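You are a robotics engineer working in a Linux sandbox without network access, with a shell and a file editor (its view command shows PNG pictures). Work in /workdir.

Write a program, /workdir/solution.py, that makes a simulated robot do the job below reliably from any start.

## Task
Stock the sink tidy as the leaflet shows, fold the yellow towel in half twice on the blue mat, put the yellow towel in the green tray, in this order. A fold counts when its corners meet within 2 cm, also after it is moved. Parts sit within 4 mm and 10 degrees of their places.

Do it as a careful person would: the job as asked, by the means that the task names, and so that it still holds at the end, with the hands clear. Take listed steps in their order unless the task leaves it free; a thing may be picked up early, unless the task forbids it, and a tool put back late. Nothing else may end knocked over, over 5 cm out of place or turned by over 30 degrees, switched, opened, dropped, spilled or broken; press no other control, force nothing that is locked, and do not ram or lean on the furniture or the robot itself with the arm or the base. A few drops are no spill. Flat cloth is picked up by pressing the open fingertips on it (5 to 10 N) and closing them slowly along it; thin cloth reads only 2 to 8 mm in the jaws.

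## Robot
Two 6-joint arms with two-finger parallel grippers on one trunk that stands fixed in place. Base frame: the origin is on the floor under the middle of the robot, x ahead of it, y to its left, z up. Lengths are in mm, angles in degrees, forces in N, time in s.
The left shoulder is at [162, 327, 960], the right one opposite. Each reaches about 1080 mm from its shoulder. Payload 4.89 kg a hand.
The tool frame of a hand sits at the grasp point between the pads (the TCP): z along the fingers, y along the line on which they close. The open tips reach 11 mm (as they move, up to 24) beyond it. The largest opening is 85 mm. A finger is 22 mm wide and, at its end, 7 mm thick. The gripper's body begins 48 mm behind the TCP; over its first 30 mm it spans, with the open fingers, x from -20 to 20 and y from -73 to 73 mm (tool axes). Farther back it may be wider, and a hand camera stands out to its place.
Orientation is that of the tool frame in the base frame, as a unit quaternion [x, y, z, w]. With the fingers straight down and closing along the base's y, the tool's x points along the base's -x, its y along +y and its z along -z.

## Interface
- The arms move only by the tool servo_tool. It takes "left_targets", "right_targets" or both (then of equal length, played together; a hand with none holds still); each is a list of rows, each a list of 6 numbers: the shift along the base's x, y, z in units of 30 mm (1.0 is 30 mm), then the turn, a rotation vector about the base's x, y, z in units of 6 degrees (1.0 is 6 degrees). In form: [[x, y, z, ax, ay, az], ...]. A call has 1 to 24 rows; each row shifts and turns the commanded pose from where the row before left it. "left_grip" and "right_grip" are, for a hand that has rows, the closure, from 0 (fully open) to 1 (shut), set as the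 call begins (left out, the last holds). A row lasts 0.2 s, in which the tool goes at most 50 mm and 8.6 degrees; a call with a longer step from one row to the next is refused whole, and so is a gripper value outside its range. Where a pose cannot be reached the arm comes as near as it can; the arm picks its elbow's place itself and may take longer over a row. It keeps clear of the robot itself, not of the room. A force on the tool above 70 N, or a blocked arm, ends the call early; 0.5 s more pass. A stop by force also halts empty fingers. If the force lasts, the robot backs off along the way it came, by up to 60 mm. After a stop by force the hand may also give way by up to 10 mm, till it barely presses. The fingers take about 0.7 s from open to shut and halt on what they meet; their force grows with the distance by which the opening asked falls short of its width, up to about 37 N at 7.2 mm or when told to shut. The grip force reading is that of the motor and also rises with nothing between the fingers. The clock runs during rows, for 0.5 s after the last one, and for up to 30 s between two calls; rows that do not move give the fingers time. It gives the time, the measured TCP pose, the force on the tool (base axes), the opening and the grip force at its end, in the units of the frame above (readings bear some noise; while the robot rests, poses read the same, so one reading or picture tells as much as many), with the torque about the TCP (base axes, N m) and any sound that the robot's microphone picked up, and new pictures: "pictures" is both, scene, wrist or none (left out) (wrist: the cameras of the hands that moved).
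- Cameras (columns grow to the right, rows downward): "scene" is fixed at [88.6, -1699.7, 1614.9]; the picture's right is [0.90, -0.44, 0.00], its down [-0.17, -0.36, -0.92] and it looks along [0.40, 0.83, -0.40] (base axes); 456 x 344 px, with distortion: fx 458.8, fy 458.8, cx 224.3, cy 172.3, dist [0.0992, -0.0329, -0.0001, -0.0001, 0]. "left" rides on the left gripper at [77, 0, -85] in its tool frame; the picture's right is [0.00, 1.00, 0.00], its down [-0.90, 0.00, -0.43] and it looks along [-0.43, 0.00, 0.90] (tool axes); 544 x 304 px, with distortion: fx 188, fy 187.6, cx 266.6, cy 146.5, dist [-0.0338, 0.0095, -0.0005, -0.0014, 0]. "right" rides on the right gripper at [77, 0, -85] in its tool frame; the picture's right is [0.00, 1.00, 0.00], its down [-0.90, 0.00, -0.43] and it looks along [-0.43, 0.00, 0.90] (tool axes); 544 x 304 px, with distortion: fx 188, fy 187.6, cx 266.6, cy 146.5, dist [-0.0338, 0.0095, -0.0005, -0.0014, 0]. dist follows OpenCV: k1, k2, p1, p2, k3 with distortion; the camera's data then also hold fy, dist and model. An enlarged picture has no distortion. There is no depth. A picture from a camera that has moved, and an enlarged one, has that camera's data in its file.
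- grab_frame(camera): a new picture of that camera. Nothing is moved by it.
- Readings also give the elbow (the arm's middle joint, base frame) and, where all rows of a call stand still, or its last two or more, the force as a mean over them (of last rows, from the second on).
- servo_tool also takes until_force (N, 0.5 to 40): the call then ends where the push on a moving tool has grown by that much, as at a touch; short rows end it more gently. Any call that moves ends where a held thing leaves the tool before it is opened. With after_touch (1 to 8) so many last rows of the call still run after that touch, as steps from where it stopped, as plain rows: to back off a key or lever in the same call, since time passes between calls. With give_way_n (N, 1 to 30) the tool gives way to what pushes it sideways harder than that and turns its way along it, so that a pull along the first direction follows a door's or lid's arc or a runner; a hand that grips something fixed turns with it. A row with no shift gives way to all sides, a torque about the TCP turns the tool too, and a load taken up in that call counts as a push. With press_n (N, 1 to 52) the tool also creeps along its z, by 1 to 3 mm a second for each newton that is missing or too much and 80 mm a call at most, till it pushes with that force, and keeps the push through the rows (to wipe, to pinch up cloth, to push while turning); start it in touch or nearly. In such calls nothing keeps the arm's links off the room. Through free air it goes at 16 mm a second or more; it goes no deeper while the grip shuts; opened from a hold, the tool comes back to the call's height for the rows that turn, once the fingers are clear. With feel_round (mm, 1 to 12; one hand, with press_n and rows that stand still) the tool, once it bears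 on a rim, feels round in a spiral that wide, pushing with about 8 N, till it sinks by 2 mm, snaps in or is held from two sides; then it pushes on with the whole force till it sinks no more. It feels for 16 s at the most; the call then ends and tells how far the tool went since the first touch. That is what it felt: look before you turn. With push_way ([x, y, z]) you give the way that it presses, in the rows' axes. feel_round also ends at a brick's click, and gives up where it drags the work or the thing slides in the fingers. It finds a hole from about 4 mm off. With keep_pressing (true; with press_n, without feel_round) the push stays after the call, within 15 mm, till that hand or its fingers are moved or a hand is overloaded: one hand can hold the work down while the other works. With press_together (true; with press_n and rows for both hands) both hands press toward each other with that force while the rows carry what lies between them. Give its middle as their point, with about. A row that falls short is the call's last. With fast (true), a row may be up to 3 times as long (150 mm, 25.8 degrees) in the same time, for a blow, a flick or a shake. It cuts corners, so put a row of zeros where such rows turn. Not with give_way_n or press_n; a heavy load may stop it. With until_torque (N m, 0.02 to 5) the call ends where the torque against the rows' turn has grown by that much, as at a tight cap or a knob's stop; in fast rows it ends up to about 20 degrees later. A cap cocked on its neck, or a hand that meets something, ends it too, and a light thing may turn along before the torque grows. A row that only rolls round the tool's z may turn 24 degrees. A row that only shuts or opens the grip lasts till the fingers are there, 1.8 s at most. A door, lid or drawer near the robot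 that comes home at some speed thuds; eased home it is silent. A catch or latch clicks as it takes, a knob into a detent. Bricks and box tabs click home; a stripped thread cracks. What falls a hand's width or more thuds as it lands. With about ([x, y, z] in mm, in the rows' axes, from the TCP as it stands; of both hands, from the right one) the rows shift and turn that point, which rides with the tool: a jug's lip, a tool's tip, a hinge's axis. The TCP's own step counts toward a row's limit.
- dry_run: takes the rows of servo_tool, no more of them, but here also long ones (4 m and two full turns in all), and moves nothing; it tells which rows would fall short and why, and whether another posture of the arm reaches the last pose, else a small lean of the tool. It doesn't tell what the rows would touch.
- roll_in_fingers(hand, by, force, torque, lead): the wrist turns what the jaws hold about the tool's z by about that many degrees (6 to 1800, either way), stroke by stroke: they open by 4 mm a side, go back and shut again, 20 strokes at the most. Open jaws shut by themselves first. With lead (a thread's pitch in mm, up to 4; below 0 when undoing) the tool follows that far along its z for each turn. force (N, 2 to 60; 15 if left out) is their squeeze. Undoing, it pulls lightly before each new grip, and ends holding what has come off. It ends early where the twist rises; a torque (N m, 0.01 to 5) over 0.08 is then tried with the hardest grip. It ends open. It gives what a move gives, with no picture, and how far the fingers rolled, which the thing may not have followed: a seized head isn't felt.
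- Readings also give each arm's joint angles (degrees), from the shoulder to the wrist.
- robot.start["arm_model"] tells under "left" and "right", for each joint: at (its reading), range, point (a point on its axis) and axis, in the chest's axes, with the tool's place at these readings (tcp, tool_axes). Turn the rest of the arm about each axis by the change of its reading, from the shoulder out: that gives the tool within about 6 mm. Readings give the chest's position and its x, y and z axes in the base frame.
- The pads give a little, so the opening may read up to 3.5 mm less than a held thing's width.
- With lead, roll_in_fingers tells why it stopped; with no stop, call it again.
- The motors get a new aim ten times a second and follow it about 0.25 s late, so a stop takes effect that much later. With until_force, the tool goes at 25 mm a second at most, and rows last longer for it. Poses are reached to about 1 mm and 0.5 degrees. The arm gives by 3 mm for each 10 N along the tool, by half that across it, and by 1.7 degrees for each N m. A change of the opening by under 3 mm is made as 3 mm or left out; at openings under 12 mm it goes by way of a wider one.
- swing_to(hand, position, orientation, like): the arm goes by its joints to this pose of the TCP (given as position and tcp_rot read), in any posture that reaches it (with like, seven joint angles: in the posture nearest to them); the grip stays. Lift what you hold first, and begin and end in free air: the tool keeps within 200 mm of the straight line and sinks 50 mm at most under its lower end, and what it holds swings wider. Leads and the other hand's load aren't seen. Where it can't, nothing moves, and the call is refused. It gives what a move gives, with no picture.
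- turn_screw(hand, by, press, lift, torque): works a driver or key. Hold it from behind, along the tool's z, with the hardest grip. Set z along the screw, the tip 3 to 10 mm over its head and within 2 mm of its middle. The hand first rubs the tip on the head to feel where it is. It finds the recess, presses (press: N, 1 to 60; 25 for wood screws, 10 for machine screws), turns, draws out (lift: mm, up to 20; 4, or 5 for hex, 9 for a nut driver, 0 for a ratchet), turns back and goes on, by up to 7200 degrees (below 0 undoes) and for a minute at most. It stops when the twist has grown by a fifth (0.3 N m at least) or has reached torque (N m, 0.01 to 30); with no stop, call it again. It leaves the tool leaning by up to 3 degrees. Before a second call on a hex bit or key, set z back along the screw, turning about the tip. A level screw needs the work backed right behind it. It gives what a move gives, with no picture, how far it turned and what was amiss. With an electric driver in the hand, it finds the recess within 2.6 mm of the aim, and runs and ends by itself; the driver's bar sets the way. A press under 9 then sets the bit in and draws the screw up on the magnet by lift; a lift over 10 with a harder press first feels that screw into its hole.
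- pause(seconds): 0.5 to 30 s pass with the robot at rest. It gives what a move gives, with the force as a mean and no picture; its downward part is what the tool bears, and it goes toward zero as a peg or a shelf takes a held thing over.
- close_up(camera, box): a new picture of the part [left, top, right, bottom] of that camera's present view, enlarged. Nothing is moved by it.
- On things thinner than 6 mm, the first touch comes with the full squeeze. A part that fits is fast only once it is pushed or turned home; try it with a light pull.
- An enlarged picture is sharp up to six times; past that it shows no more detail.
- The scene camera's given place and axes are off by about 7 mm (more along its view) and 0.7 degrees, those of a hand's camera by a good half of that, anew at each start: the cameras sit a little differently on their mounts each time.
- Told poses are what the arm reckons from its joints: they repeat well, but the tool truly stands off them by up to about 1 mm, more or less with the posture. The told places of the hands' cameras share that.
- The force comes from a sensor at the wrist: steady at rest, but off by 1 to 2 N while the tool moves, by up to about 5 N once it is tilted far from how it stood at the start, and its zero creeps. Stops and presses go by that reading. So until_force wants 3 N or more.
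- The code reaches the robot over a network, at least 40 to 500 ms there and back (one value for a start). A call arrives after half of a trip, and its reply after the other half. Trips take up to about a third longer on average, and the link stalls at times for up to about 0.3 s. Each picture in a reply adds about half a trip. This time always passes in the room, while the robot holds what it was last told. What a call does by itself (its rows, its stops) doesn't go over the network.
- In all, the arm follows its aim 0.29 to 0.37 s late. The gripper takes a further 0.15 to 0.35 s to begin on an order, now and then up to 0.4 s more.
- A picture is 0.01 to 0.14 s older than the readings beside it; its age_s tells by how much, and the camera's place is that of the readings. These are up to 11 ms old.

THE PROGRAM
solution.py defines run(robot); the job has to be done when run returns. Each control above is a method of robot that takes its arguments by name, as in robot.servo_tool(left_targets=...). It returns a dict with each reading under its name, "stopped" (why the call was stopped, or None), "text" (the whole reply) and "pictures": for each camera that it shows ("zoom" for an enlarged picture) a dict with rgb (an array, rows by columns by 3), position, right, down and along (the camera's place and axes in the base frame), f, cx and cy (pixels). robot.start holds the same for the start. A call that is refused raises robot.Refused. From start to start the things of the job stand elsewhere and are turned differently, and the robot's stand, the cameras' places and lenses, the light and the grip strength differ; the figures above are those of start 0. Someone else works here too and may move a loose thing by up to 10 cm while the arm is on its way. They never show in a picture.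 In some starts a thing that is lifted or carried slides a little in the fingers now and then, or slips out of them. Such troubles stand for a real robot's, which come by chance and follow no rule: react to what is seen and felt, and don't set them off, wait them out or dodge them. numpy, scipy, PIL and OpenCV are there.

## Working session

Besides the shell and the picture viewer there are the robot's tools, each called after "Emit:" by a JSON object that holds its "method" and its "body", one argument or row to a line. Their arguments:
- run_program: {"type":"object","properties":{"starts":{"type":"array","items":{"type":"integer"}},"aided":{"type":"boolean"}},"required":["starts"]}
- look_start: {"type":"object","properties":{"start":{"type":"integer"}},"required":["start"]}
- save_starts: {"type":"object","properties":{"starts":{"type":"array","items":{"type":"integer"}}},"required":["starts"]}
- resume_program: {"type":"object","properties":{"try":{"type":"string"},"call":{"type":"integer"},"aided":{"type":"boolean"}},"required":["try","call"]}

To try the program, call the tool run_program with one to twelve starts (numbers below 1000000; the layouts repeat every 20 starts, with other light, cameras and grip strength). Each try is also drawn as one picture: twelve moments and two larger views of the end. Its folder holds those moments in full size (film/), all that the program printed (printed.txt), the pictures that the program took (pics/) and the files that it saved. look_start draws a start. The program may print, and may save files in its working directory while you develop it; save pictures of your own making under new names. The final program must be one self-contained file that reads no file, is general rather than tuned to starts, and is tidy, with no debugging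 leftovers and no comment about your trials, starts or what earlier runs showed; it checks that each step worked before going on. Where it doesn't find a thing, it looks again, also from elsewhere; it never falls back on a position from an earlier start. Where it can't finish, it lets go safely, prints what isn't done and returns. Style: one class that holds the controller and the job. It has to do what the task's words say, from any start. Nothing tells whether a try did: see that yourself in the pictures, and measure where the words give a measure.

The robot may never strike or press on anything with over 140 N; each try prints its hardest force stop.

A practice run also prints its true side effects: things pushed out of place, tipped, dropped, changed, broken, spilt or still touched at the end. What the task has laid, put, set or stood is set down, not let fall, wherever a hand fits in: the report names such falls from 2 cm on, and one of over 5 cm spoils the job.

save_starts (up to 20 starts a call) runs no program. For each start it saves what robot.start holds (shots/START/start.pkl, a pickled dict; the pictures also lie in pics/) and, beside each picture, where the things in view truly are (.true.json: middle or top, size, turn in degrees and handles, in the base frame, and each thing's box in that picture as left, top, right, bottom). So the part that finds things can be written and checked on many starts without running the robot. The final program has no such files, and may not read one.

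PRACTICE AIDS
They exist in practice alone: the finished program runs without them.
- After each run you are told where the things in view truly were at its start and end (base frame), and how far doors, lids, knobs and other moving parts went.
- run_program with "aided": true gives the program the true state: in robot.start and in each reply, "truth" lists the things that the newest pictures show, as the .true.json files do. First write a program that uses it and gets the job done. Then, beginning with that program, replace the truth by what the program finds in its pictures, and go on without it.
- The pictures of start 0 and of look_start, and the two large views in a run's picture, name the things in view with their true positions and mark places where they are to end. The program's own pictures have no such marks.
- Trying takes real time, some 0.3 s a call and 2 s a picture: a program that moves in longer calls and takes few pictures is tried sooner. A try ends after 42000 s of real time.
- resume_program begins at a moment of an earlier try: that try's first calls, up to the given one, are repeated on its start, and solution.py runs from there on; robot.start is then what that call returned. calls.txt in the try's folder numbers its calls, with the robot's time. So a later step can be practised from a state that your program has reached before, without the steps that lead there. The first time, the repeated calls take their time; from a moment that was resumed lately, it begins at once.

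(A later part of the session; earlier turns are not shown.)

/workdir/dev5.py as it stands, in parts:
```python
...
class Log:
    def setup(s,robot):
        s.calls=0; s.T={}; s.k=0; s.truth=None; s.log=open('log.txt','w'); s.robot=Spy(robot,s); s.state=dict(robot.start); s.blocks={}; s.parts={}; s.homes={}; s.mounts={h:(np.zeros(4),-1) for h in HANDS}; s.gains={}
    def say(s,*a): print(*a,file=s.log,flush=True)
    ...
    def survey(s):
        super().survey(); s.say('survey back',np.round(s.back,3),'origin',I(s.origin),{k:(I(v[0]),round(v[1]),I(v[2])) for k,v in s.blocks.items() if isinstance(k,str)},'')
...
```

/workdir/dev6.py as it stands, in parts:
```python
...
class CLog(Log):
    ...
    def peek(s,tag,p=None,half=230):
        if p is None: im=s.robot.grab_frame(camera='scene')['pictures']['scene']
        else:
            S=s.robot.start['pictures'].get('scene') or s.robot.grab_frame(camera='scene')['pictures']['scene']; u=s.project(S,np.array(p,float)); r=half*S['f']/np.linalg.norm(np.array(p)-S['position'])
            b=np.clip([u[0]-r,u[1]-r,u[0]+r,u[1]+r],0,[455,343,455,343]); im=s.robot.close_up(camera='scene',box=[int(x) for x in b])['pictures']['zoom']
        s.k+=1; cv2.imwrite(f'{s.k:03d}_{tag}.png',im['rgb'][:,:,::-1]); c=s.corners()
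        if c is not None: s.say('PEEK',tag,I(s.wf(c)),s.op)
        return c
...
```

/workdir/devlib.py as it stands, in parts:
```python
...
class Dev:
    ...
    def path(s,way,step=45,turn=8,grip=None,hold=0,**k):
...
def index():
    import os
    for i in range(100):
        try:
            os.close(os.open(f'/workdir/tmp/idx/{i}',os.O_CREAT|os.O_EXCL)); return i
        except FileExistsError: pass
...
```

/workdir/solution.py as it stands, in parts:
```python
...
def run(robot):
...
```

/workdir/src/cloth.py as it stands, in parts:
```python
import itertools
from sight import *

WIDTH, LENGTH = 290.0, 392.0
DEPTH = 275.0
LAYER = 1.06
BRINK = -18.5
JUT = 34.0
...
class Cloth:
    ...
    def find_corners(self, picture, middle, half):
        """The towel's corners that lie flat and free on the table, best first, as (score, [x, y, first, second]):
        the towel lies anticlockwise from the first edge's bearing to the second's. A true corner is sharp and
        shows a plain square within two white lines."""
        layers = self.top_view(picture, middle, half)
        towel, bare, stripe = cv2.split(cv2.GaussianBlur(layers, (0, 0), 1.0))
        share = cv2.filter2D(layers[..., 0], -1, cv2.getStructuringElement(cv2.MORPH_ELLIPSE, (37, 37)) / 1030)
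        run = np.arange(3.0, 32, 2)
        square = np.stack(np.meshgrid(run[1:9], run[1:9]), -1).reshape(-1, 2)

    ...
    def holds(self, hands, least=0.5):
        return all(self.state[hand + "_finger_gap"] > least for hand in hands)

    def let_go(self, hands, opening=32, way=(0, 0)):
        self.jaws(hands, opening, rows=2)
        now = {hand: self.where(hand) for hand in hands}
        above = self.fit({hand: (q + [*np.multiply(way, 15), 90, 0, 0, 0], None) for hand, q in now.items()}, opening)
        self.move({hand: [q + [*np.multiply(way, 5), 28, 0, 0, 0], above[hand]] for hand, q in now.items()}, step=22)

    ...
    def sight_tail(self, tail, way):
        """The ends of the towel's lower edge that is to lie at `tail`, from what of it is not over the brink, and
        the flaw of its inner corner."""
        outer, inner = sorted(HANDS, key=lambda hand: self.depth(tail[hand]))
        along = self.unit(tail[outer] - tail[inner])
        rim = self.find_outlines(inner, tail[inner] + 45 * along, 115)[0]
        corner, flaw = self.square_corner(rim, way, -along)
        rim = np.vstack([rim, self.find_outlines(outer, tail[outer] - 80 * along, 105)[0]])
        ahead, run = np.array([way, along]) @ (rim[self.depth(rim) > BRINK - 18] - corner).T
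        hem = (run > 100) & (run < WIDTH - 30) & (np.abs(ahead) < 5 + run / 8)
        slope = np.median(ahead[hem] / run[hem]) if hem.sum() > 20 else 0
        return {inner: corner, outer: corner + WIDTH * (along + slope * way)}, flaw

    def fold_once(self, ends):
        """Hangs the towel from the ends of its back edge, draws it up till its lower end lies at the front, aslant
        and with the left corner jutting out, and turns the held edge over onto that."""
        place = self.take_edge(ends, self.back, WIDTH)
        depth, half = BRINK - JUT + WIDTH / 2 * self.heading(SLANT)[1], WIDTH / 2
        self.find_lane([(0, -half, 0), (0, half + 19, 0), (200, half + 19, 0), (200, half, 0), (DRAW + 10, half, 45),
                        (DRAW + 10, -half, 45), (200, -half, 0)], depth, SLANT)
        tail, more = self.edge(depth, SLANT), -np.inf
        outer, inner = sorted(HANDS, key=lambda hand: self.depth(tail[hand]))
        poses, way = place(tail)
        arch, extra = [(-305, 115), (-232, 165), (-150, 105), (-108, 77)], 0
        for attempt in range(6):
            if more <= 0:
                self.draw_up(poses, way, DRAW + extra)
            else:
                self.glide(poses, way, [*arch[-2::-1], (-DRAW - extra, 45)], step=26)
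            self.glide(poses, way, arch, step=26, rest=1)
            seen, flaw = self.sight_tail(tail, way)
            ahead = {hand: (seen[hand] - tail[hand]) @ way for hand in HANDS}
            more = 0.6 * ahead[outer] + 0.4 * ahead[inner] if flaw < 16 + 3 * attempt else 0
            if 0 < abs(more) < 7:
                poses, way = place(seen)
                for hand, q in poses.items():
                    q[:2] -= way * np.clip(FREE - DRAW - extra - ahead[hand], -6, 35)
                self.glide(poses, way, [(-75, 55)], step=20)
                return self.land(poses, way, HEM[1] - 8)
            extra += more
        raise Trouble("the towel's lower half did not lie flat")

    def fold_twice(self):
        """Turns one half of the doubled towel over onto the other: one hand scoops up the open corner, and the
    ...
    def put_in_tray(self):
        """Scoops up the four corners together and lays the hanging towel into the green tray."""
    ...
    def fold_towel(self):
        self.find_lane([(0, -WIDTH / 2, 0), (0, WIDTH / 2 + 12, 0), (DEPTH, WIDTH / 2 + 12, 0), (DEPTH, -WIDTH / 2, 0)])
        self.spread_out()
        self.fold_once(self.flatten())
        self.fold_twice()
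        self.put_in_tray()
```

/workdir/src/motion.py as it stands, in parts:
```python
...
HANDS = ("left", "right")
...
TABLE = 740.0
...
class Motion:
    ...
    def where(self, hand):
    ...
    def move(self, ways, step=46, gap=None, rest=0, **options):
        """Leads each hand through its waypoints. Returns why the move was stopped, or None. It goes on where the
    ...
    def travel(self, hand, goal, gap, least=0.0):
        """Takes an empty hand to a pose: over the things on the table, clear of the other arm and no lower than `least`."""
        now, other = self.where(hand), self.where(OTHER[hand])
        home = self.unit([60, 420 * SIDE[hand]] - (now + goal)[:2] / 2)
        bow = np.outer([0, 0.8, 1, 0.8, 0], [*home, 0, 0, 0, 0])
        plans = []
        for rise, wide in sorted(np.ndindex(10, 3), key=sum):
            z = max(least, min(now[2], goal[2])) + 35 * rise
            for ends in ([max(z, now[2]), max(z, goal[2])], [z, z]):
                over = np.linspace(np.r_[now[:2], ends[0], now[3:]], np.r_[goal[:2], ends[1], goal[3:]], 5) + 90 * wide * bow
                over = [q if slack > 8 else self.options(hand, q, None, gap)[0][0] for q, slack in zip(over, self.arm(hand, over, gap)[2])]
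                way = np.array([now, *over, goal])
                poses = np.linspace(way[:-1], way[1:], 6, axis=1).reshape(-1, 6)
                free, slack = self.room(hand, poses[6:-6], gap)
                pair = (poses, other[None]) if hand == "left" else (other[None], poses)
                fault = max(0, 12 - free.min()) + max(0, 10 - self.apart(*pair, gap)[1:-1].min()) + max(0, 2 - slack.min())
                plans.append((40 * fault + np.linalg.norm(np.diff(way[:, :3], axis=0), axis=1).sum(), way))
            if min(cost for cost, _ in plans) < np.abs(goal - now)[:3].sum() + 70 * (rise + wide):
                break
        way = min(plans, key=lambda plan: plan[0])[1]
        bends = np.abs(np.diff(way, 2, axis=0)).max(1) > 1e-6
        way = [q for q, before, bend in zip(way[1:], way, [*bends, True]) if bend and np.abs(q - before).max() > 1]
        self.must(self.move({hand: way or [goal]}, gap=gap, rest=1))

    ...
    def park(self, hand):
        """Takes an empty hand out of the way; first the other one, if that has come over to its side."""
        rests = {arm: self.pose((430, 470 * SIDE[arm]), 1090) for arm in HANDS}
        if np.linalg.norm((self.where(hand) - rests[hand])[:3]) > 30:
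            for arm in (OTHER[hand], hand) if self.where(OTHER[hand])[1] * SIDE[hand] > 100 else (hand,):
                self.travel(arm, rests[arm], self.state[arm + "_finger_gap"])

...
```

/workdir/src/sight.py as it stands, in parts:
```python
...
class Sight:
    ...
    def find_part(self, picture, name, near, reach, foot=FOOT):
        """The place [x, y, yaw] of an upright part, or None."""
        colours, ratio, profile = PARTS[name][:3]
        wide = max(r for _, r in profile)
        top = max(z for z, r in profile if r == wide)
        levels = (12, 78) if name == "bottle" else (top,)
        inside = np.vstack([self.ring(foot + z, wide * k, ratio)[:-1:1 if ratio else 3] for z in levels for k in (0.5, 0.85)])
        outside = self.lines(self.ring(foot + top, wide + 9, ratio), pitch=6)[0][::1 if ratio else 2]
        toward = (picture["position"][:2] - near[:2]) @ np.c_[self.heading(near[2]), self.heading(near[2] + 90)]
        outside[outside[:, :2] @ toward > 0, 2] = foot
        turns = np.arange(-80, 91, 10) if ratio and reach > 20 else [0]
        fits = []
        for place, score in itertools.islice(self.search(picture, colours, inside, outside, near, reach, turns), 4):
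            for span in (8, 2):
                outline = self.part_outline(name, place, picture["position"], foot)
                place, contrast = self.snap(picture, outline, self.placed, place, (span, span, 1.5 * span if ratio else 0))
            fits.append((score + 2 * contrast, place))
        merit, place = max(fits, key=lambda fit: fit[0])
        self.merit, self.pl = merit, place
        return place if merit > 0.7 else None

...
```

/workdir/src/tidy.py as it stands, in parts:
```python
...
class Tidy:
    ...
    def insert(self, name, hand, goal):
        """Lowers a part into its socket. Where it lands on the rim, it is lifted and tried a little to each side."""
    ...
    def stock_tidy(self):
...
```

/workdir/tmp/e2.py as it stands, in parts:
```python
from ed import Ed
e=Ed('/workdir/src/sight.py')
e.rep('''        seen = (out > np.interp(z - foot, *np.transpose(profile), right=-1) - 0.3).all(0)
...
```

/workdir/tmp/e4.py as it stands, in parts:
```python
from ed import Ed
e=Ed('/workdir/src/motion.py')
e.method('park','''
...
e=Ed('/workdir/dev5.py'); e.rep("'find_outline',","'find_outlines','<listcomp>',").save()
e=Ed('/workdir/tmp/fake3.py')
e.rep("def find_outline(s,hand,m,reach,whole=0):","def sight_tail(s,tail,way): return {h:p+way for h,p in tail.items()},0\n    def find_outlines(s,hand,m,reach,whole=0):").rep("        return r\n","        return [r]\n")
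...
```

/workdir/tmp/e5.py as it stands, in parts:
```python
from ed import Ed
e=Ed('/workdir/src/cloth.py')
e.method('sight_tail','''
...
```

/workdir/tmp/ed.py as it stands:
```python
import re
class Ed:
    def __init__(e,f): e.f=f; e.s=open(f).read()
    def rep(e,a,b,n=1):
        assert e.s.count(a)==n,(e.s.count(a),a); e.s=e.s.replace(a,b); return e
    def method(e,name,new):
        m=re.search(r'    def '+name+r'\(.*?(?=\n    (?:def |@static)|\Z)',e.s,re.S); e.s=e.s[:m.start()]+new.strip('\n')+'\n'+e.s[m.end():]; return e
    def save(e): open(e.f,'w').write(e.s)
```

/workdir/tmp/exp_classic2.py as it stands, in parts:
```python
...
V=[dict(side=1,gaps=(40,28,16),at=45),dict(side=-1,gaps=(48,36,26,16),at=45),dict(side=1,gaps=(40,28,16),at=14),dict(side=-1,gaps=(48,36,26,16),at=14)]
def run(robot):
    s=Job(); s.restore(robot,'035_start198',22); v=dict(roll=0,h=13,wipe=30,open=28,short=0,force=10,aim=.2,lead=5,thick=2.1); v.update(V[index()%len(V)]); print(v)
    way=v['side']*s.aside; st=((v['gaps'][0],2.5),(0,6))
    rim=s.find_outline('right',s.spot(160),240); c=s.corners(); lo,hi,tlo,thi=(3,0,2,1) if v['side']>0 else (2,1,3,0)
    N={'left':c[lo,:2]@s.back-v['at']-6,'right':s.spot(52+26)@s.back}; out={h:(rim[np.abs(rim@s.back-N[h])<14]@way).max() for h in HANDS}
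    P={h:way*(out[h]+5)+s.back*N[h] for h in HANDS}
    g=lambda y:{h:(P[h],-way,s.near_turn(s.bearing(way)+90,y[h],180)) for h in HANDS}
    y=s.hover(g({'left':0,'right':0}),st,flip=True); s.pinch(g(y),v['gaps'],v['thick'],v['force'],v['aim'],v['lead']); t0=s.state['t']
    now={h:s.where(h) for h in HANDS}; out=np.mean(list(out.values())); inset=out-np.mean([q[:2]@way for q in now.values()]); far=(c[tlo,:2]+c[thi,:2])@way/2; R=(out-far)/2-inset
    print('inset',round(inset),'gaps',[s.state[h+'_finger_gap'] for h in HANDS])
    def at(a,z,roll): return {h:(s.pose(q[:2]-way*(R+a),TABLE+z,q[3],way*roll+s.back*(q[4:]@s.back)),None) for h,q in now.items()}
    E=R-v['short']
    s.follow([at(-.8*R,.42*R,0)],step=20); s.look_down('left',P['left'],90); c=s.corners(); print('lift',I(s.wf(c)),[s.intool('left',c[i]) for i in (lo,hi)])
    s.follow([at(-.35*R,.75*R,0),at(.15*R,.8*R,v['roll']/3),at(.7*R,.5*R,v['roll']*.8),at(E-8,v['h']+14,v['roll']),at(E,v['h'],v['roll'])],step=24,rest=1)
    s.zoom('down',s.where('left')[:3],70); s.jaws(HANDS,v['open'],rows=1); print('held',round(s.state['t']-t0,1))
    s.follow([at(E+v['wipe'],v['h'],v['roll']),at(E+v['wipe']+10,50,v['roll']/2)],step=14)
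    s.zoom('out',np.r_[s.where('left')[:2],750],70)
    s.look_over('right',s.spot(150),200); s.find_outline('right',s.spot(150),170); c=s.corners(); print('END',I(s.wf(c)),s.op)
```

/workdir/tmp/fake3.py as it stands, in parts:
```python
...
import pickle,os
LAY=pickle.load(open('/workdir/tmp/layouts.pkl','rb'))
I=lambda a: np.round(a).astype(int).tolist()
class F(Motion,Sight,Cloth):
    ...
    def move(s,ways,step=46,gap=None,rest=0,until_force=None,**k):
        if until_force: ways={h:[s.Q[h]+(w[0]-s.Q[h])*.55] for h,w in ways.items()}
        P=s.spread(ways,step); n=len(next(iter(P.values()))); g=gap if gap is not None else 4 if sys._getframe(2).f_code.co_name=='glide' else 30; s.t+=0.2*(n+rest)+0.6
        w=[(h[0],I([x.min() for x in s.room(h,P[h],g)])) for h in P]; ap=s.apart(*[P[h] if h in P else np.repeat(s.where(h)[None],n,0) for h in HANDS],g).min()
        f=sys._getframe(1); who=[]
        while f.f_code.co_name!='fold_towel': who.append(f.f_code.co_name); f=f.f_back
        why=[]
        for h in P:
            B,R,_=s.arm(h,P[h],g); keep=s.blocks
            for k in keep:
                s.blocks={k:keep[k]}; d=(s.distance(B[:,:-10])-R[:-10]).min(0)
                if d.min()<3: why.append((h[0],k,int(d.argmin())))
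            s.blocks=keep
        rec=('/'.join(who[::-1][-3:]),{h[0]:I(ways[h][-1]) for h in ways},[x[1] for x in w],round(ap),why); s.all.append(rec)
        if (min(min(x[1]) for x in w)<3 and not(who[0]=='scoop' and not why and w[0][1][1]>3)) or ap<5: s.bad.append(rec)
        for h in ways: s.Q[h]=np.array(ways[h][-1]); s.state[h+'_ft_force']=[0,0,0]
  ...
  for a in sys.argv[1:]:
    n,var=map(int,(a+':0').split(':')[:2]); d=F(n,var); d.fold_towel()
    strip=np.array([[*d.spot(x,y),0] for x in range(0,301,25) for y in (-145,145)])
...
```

```bash
cd /workdir/tmp && cat > e6.py <<'E'
from ed import Ed
e=Ed('/workdir/src/cloth.py')
e.rep('corner + WIDTH * (along + slope * way)}','corner + WIDTH * (along + slope * way) + 4 * way}')
e.rep('''            more = 0.6 * ahead[outer] + 0.4 * ahead[inner] if flaw < 16 + 3 * attempt else 0''','''            more = 0.6 * ahead[outer] + 0.4 * ahead[inner] if flaw < 16 or attempt > 2 else 0''')
e.rep('            extra += more\n','            extra = np.clip(extra + more, -60, 25)\n')
e.save()
e=Ed('/workdir/src/motion.py')
e.rep('way[1:], 6, axis=1)','way[1:], 10, axis=1)').rep('poses[6:-6]','poses[10:-10]').save()
E
python3 e6.py; cd ..; cat > src/job.py <<'E'
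from tidy import *
from cloth import *


class Job:
    """Stocks the sink tidy, folds the towel twice and lays it into the green tray."""

    def __init__(self, robot):
        self.robot, self.state = robot, dict(robot.start)
        self.mounts = {hand: (np.zeros(4), -1) for hand in HANDS}
        self.gains, self.blocks, self.parts, self.homes = {}, {}, {}, {}
        self.origin = self.back = self.aside = self.lane = self.tidy = None

    def give_up(self):
        """Sets down whatever the hands hold, and takes them clear."""
        hands = [hand for hand in HANDS if self.holds([hand]) and self.state[hand + "_grasp_force"] > 3]
        if hands:
            self.move({hand: [np.r_[self.where(hand)[:2], TABLE + 25, self.where(hand)[3:]]] for hand in hands}, step=12, until_force=6)
            self.let_go(hands, min(85, max(self.state[hand + "_finger_gap"] for hand in hands) + 25))
        for hand in HANDS:
            self.park(hand)

    def work(self):
        steps = [("finding the things", self.survey), ("stocking the sink tidy", self.stock_tidy),
                 ("folding the towel", self.fold_towel), ("putting the towel into the green tray", self.put_in_tray)]
        try:
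            while steps:
                steps[0][1]()
                del steps[0]
        except (Trouble, self.robot.Refused) as trouble:
            print(f"Not done: {', '.join(name for name, _ in steps)} ({trouble}).")
        try:
            self.give_up()
        except (Trouble, self.robot.Refused) as trouble:
            print(f"The hands could not be taken clear ({trouble}).")
E
cat > build.py <<'E'
"""merges src/*.py into one self-contained file: python3 build.py OUT"""
import re,sys
head,body=[],[]
for name in ('job','motion','sight','tidy','cloth'):
    s=open(f'/workdir/src/{name}.py').read()
    s=re.sub(r'class Trouble\(Exception\):\n.*?\n\n\n','',s,flags=re.S)
    s=re.sub(r'^(import|from) .*\n','',s,flags=re.M)
    s=re.sub(r'^.*  # dev\n','',s,flags=re.M)
    top,rest=re.split(r'^class \w+:\n',s,flags=re.M)
    head.append(top.strip('\n'))
    title={'motion':'Moving the arms','sight':'Seeing','tidy':'The sink tidy','cloth':'The towel'}.get(name)
    body.append((f'    # ---- {title}\n\n' if title else '')+rest.strip('\n'))
out='import itertools\n\nimport cv2\nimport numpy as np\nfrom scipy.spatial.transform import Rotation as Rot\n\n'
out+='\n\n'.join(h for h in head if h)+'\n\n\nclass Job:\n'+'\n\n'.join(body)+'\n\n\ndef run(robot):\n    Job(robot).work()\n'
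open(sys.argv[1],'w').write(out.replace('Trouble','RuntimeError'))
E
python3 - <<'E'
import sys; sys.path.insert(0,'/workdir/tmp')
from ed import Ed
Ed('/workdir/src/sight.py').rep('self.merit, self.pl = merit, place\n','self.merit, self.pl = merit, place  # dev\n').save()
Ed('/workdir/src/cloth.py').rep('        self.fold_twice()\n        self.put_in_tray()','        self.fold_twice()').save()
Ed('/workdir/tmp/fake3.py').rep("d.fold_towel()","d.fold_towel(); d.put_in_tray()").rep("!='fold_towel'"," not in('fold_towel','<module>')").save()
E
python3 build.py tmp/built.py && python3 -m pyflakes tmp/built.py; wc tmp/built.py; cat devlib.py | grep -A12 "def index"; V=1,72 python3 tmp/fake3.py 0 2 3 5 6 11 13 15 16 18 | cut -c1-200
```

```text
 1445 10899 86068 tmp/built.py
def index():
    import os
    for i in range(100):
        try:
            os.close(os.open(f'/workdir/tmp/idx/{i}',os.O_CREAT|os.O_EXCL)); return i
        except FileExistsError: pass
def unit(a): return np.array([np.cos(np.radians(a)),np.sin(np.radians(a)),0])
Z=[[0]*6]

def ortho(p,c,half,z=741,s=1.0):
    "top view, rows = -x (far is up), columns = -y"
    n=int(2*half/s); i,j=np.mgrid[:n,:n]
    X=np.c_[c[0]+half-i.ravel()*s,c[1]+half-j.ravel()*s,np.full(n*n,z)]
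0 lane [760, -180] free -7 t 192 [49, 67, 65] 166
2 lane [760, -152] free 6 t 198 [18, 18, 51] 138
3 lane [727, -90] free 8 t 192 [53, 92, 95] 268
     take_first/hover/travel {'l': [657, 87, 823, 70, 4, 7]} [[-1, 202]] 21 [('l', 3, 0)]
     look_over/park/travel {'l': [430, 470, 1090, 0, 0, 0]} [[0, 9]] 27 [('l', 3, 0)]
5 lane [760, -252] free -7 t 199 [17, 17, 34] 120
6 lane [706, -90] free 6 t 192 [17, 17, 48] 230
     take_first/hover/travel {'l': [657, 87, 823, 70, 4, 7]} [[-1, 202]] 21 [('l', 3, 0)]
     look_over/park/travel {'l': [430, 470, 1090, 0, 0, 0]} [[0, 27]] 29 [('l', 3, 0)]
11 lane [760, 108] free -7 t 207 [-24, -24, -24] 128
     fold_twice/pinch {'r': [755, 272, 745, 193, 24, 3]} [[2, 25]] 61 [('r', 'brown tray', 0)]
     fold_twice/pinch {'r': [760, 250, 749, 193, 25, -1]} [[0, 26]] 62 [('r', 'brown tray', 0)]
     land/glide/follow {'l': [634, 11, 753, 13, 10, -7], 'r': [799, 49, 753, 193, 0, 0]} [[38, 278], [-2, 16]] 22 [('r', 'soap', 4)]
     land/release/follow {'l': [645, -36, 830, 13, 6, -5], 'r': [810, 2, 830, 193, -7, -4]} [[35, 212], [-6, 8]] 22 [('r', 'tidy', 4), ('r', 'soap', 5)]
13 lane [760, -147] free -12 t 198 [6, 6, 41] 122
15 lane [760, -55] free -34 t 197 [-2, -2, 35] 120
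     fold_once/glide/follow {'l': [677, 94, 817, -77, 0, 0], 'r': [737, -162, 817, -77, 5, -23]} [[2, 27], [42, 15]] 55 [('l', 'bottle', 2)]
     land/release/follow {'l': [645, -199, 830, 13, 0, 0], 'r': [810, -161, 830, 13, -11, -4]} [[68, 64], [-8, 61]] 22 [('r', 'green tray', 4)]
16 lane [760, -273] free 3 t 193 [28, 28, 40] 146
18 lane [715, -90] free 34 t 192 [48, 61, 58] 220
     take_first/hover/travel {'l': [657, 87, 823, 70, 4, 7]} [[-1, 202]] 21 [('l', 3, 0)]
     look_over/park/travel {'l': [430, 470, 1090, 0, 0, 0]} [[0, 20]] 29 [('l', 3, 0)]
     put_in_tray/release/follow {'r': [1060, 45, 834, -50, 54, 25]} [[1, -4]] 423 [('r', 'green tray', 4)]
     look_over/view/travel {'r': [908, -38, 1000, 0, 18, 8]} [[48, 1]] 413 []
python3.13: No module named pyflakes
```

```bash
cd /workdir && cat > tmp/d1.py <<'E'
from fake3 import *
class G(F):
    def move(s,ways,step=46,gap=None,**k):
        h=next(iter(ways)); q=s.where(h); n=len(s.bad); super().move(ways,step,gap,**k)
        if len(s.bad)>n: print(I(q),[I(w) for w in ways[h]],I(s.where(OTHER[h])))
d=G(3); d.fold_towel()
E
cd tmp; python3 d1.py
```

```text
[430, 470, 1090, 0, 0, 0] [[657, 87, 928, 70, 4, 7], [657, 87, 823, 70, 4, 7]] [654, -58, 743, 94, -1, 8]
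[591, -277, 808, -67, 48, 20] [[591, -277, 748, -67, 48, 20], [591, -277, 729, -67, 48, 20], [624, -255, 729, -67, 48, 20]] [430, 470, 1090, 0, 0, 0]
[624, -255, 729, -67, 48, 20] [[624, -255, 758, -67, 48, 20]] [430, 470, 1090, 0, 0, 0]
```

```bash
cd /workdir && python3 - <<'E'
import sys; sys.path.insert(0,'/workdir/tmp')
from ed import Ed
e=Ed('/workdir/src/motion.py')
e.rep('''        bow = np.outer([0, 0.8, 1, 0.8, 0], [*home, 0, 0, 0, 0])
''','''        bow = np.array([0, 0.8, 1, 0.8, 0])
''')
e.rep('''            for ends in ([max(z, now[2]), max(z, goal[2])], [z, z]):
                over = np.linspace(np.r_[now[:2], ends[0], now[3:]], np.r_[goal[:2], ends[1], goal[3:]], 5) + 90 * wide * bow
''','''            sloping = np.linspace(max(z, now[2]), max(z, goal[2]), 5)
            for heights in (sloping, sloping + 40 * bow, z):
                over = np.linspace(now, goal, 5) + 90 * wide * np.outer(bow, [*home, 0, 0, 0, 0])
                over[:, 2] = heights
''').save()
E
V=0,56 python3 tmp/fake3.py 3 18 0 | cut -c1-200; cat > solution.py <<'E'
import sys; sys.path.insert(0,'/workdir')
from dev6 import *
class Job(CLog,Motion,Sight,Tidy,Cloth): pass
def run(robot):
    j=Job(); j.setup(robot)
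    j.survey()
    try: j.stock_tidy()
    except Exception as e:
        j.say('FAIL',repr(e)[:80],traceback.format_exc()[-900:]); print('FAIL',repr(e)[:90]); j.park('left')
    try:
        j.fold_towel()
        k=index(); j.variant=(k%2,(56,72)[k//2%2]); j.say('VARIANT',j.variant); print(j.variant)
        j.put_in_tray()
    except Exception as e:
        j.say('FAIL',repr(e)[:80],traceback.format_exc()[-900:]); print('FAIL',repr(e)[:90])
    j.peek('end')
E
rm -f tmp/idx/*; python3 -c "
import solution"
```

```text
3 lane [727, -90] free 8 t 193 [53, 92, 95] 144
18 lane [715, -90] free 34 t 192 [48, 61, 58] 114
0 lane [760, -180] free -7 t 193 [49, 67, 65] 58
```

```bash
cd /workdir; ls; cat solution.py; cat tmp/idx 2>/dev/null; wc -l src/*.py
```

```text
__pycache__
bench.py
build.py
dev2.py
dev3.py
dev4.py
dev5.py
dev6.py
dev7.py
devlib.py
mont.py
pics
runs
shots
solution.py
src
start0
tmp
import sys; sys.path.insert(0,'/workdir')
from dev6 import *
class Job(CLog,Motion,Sight,Tidy,Cloth): pass
def run(robot):
    j=Job(); j.setup(robot)
    j.survey()
    try: j.stock_tidy()
    except Exception as e:
        j.say('FAIL',repr(e)[:80],traceback.format_exc()[-900:]); print('FAIL',repr(e)[:90]); j.park('left')
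    try:
        j.fold_towel()
        k=index(); j.variant=(k%2,(56,72)[k//2%2]); j.say('VARIANT',j.variant); print(j.variant)
        j.put_in_tray()
    except Exception as e:
        j.say('FAIL',repr(e)[:80],traceback.format_exc()[-900:]); print('FAIL',repr(e)[:90])
    j.peek('end')
  643 src/cloth.py
   35 src/job.py
  232 src/motion.py
  352 src/sight.py
  191 src/tidy.py
   74 src/towel.py
 1527 total
```

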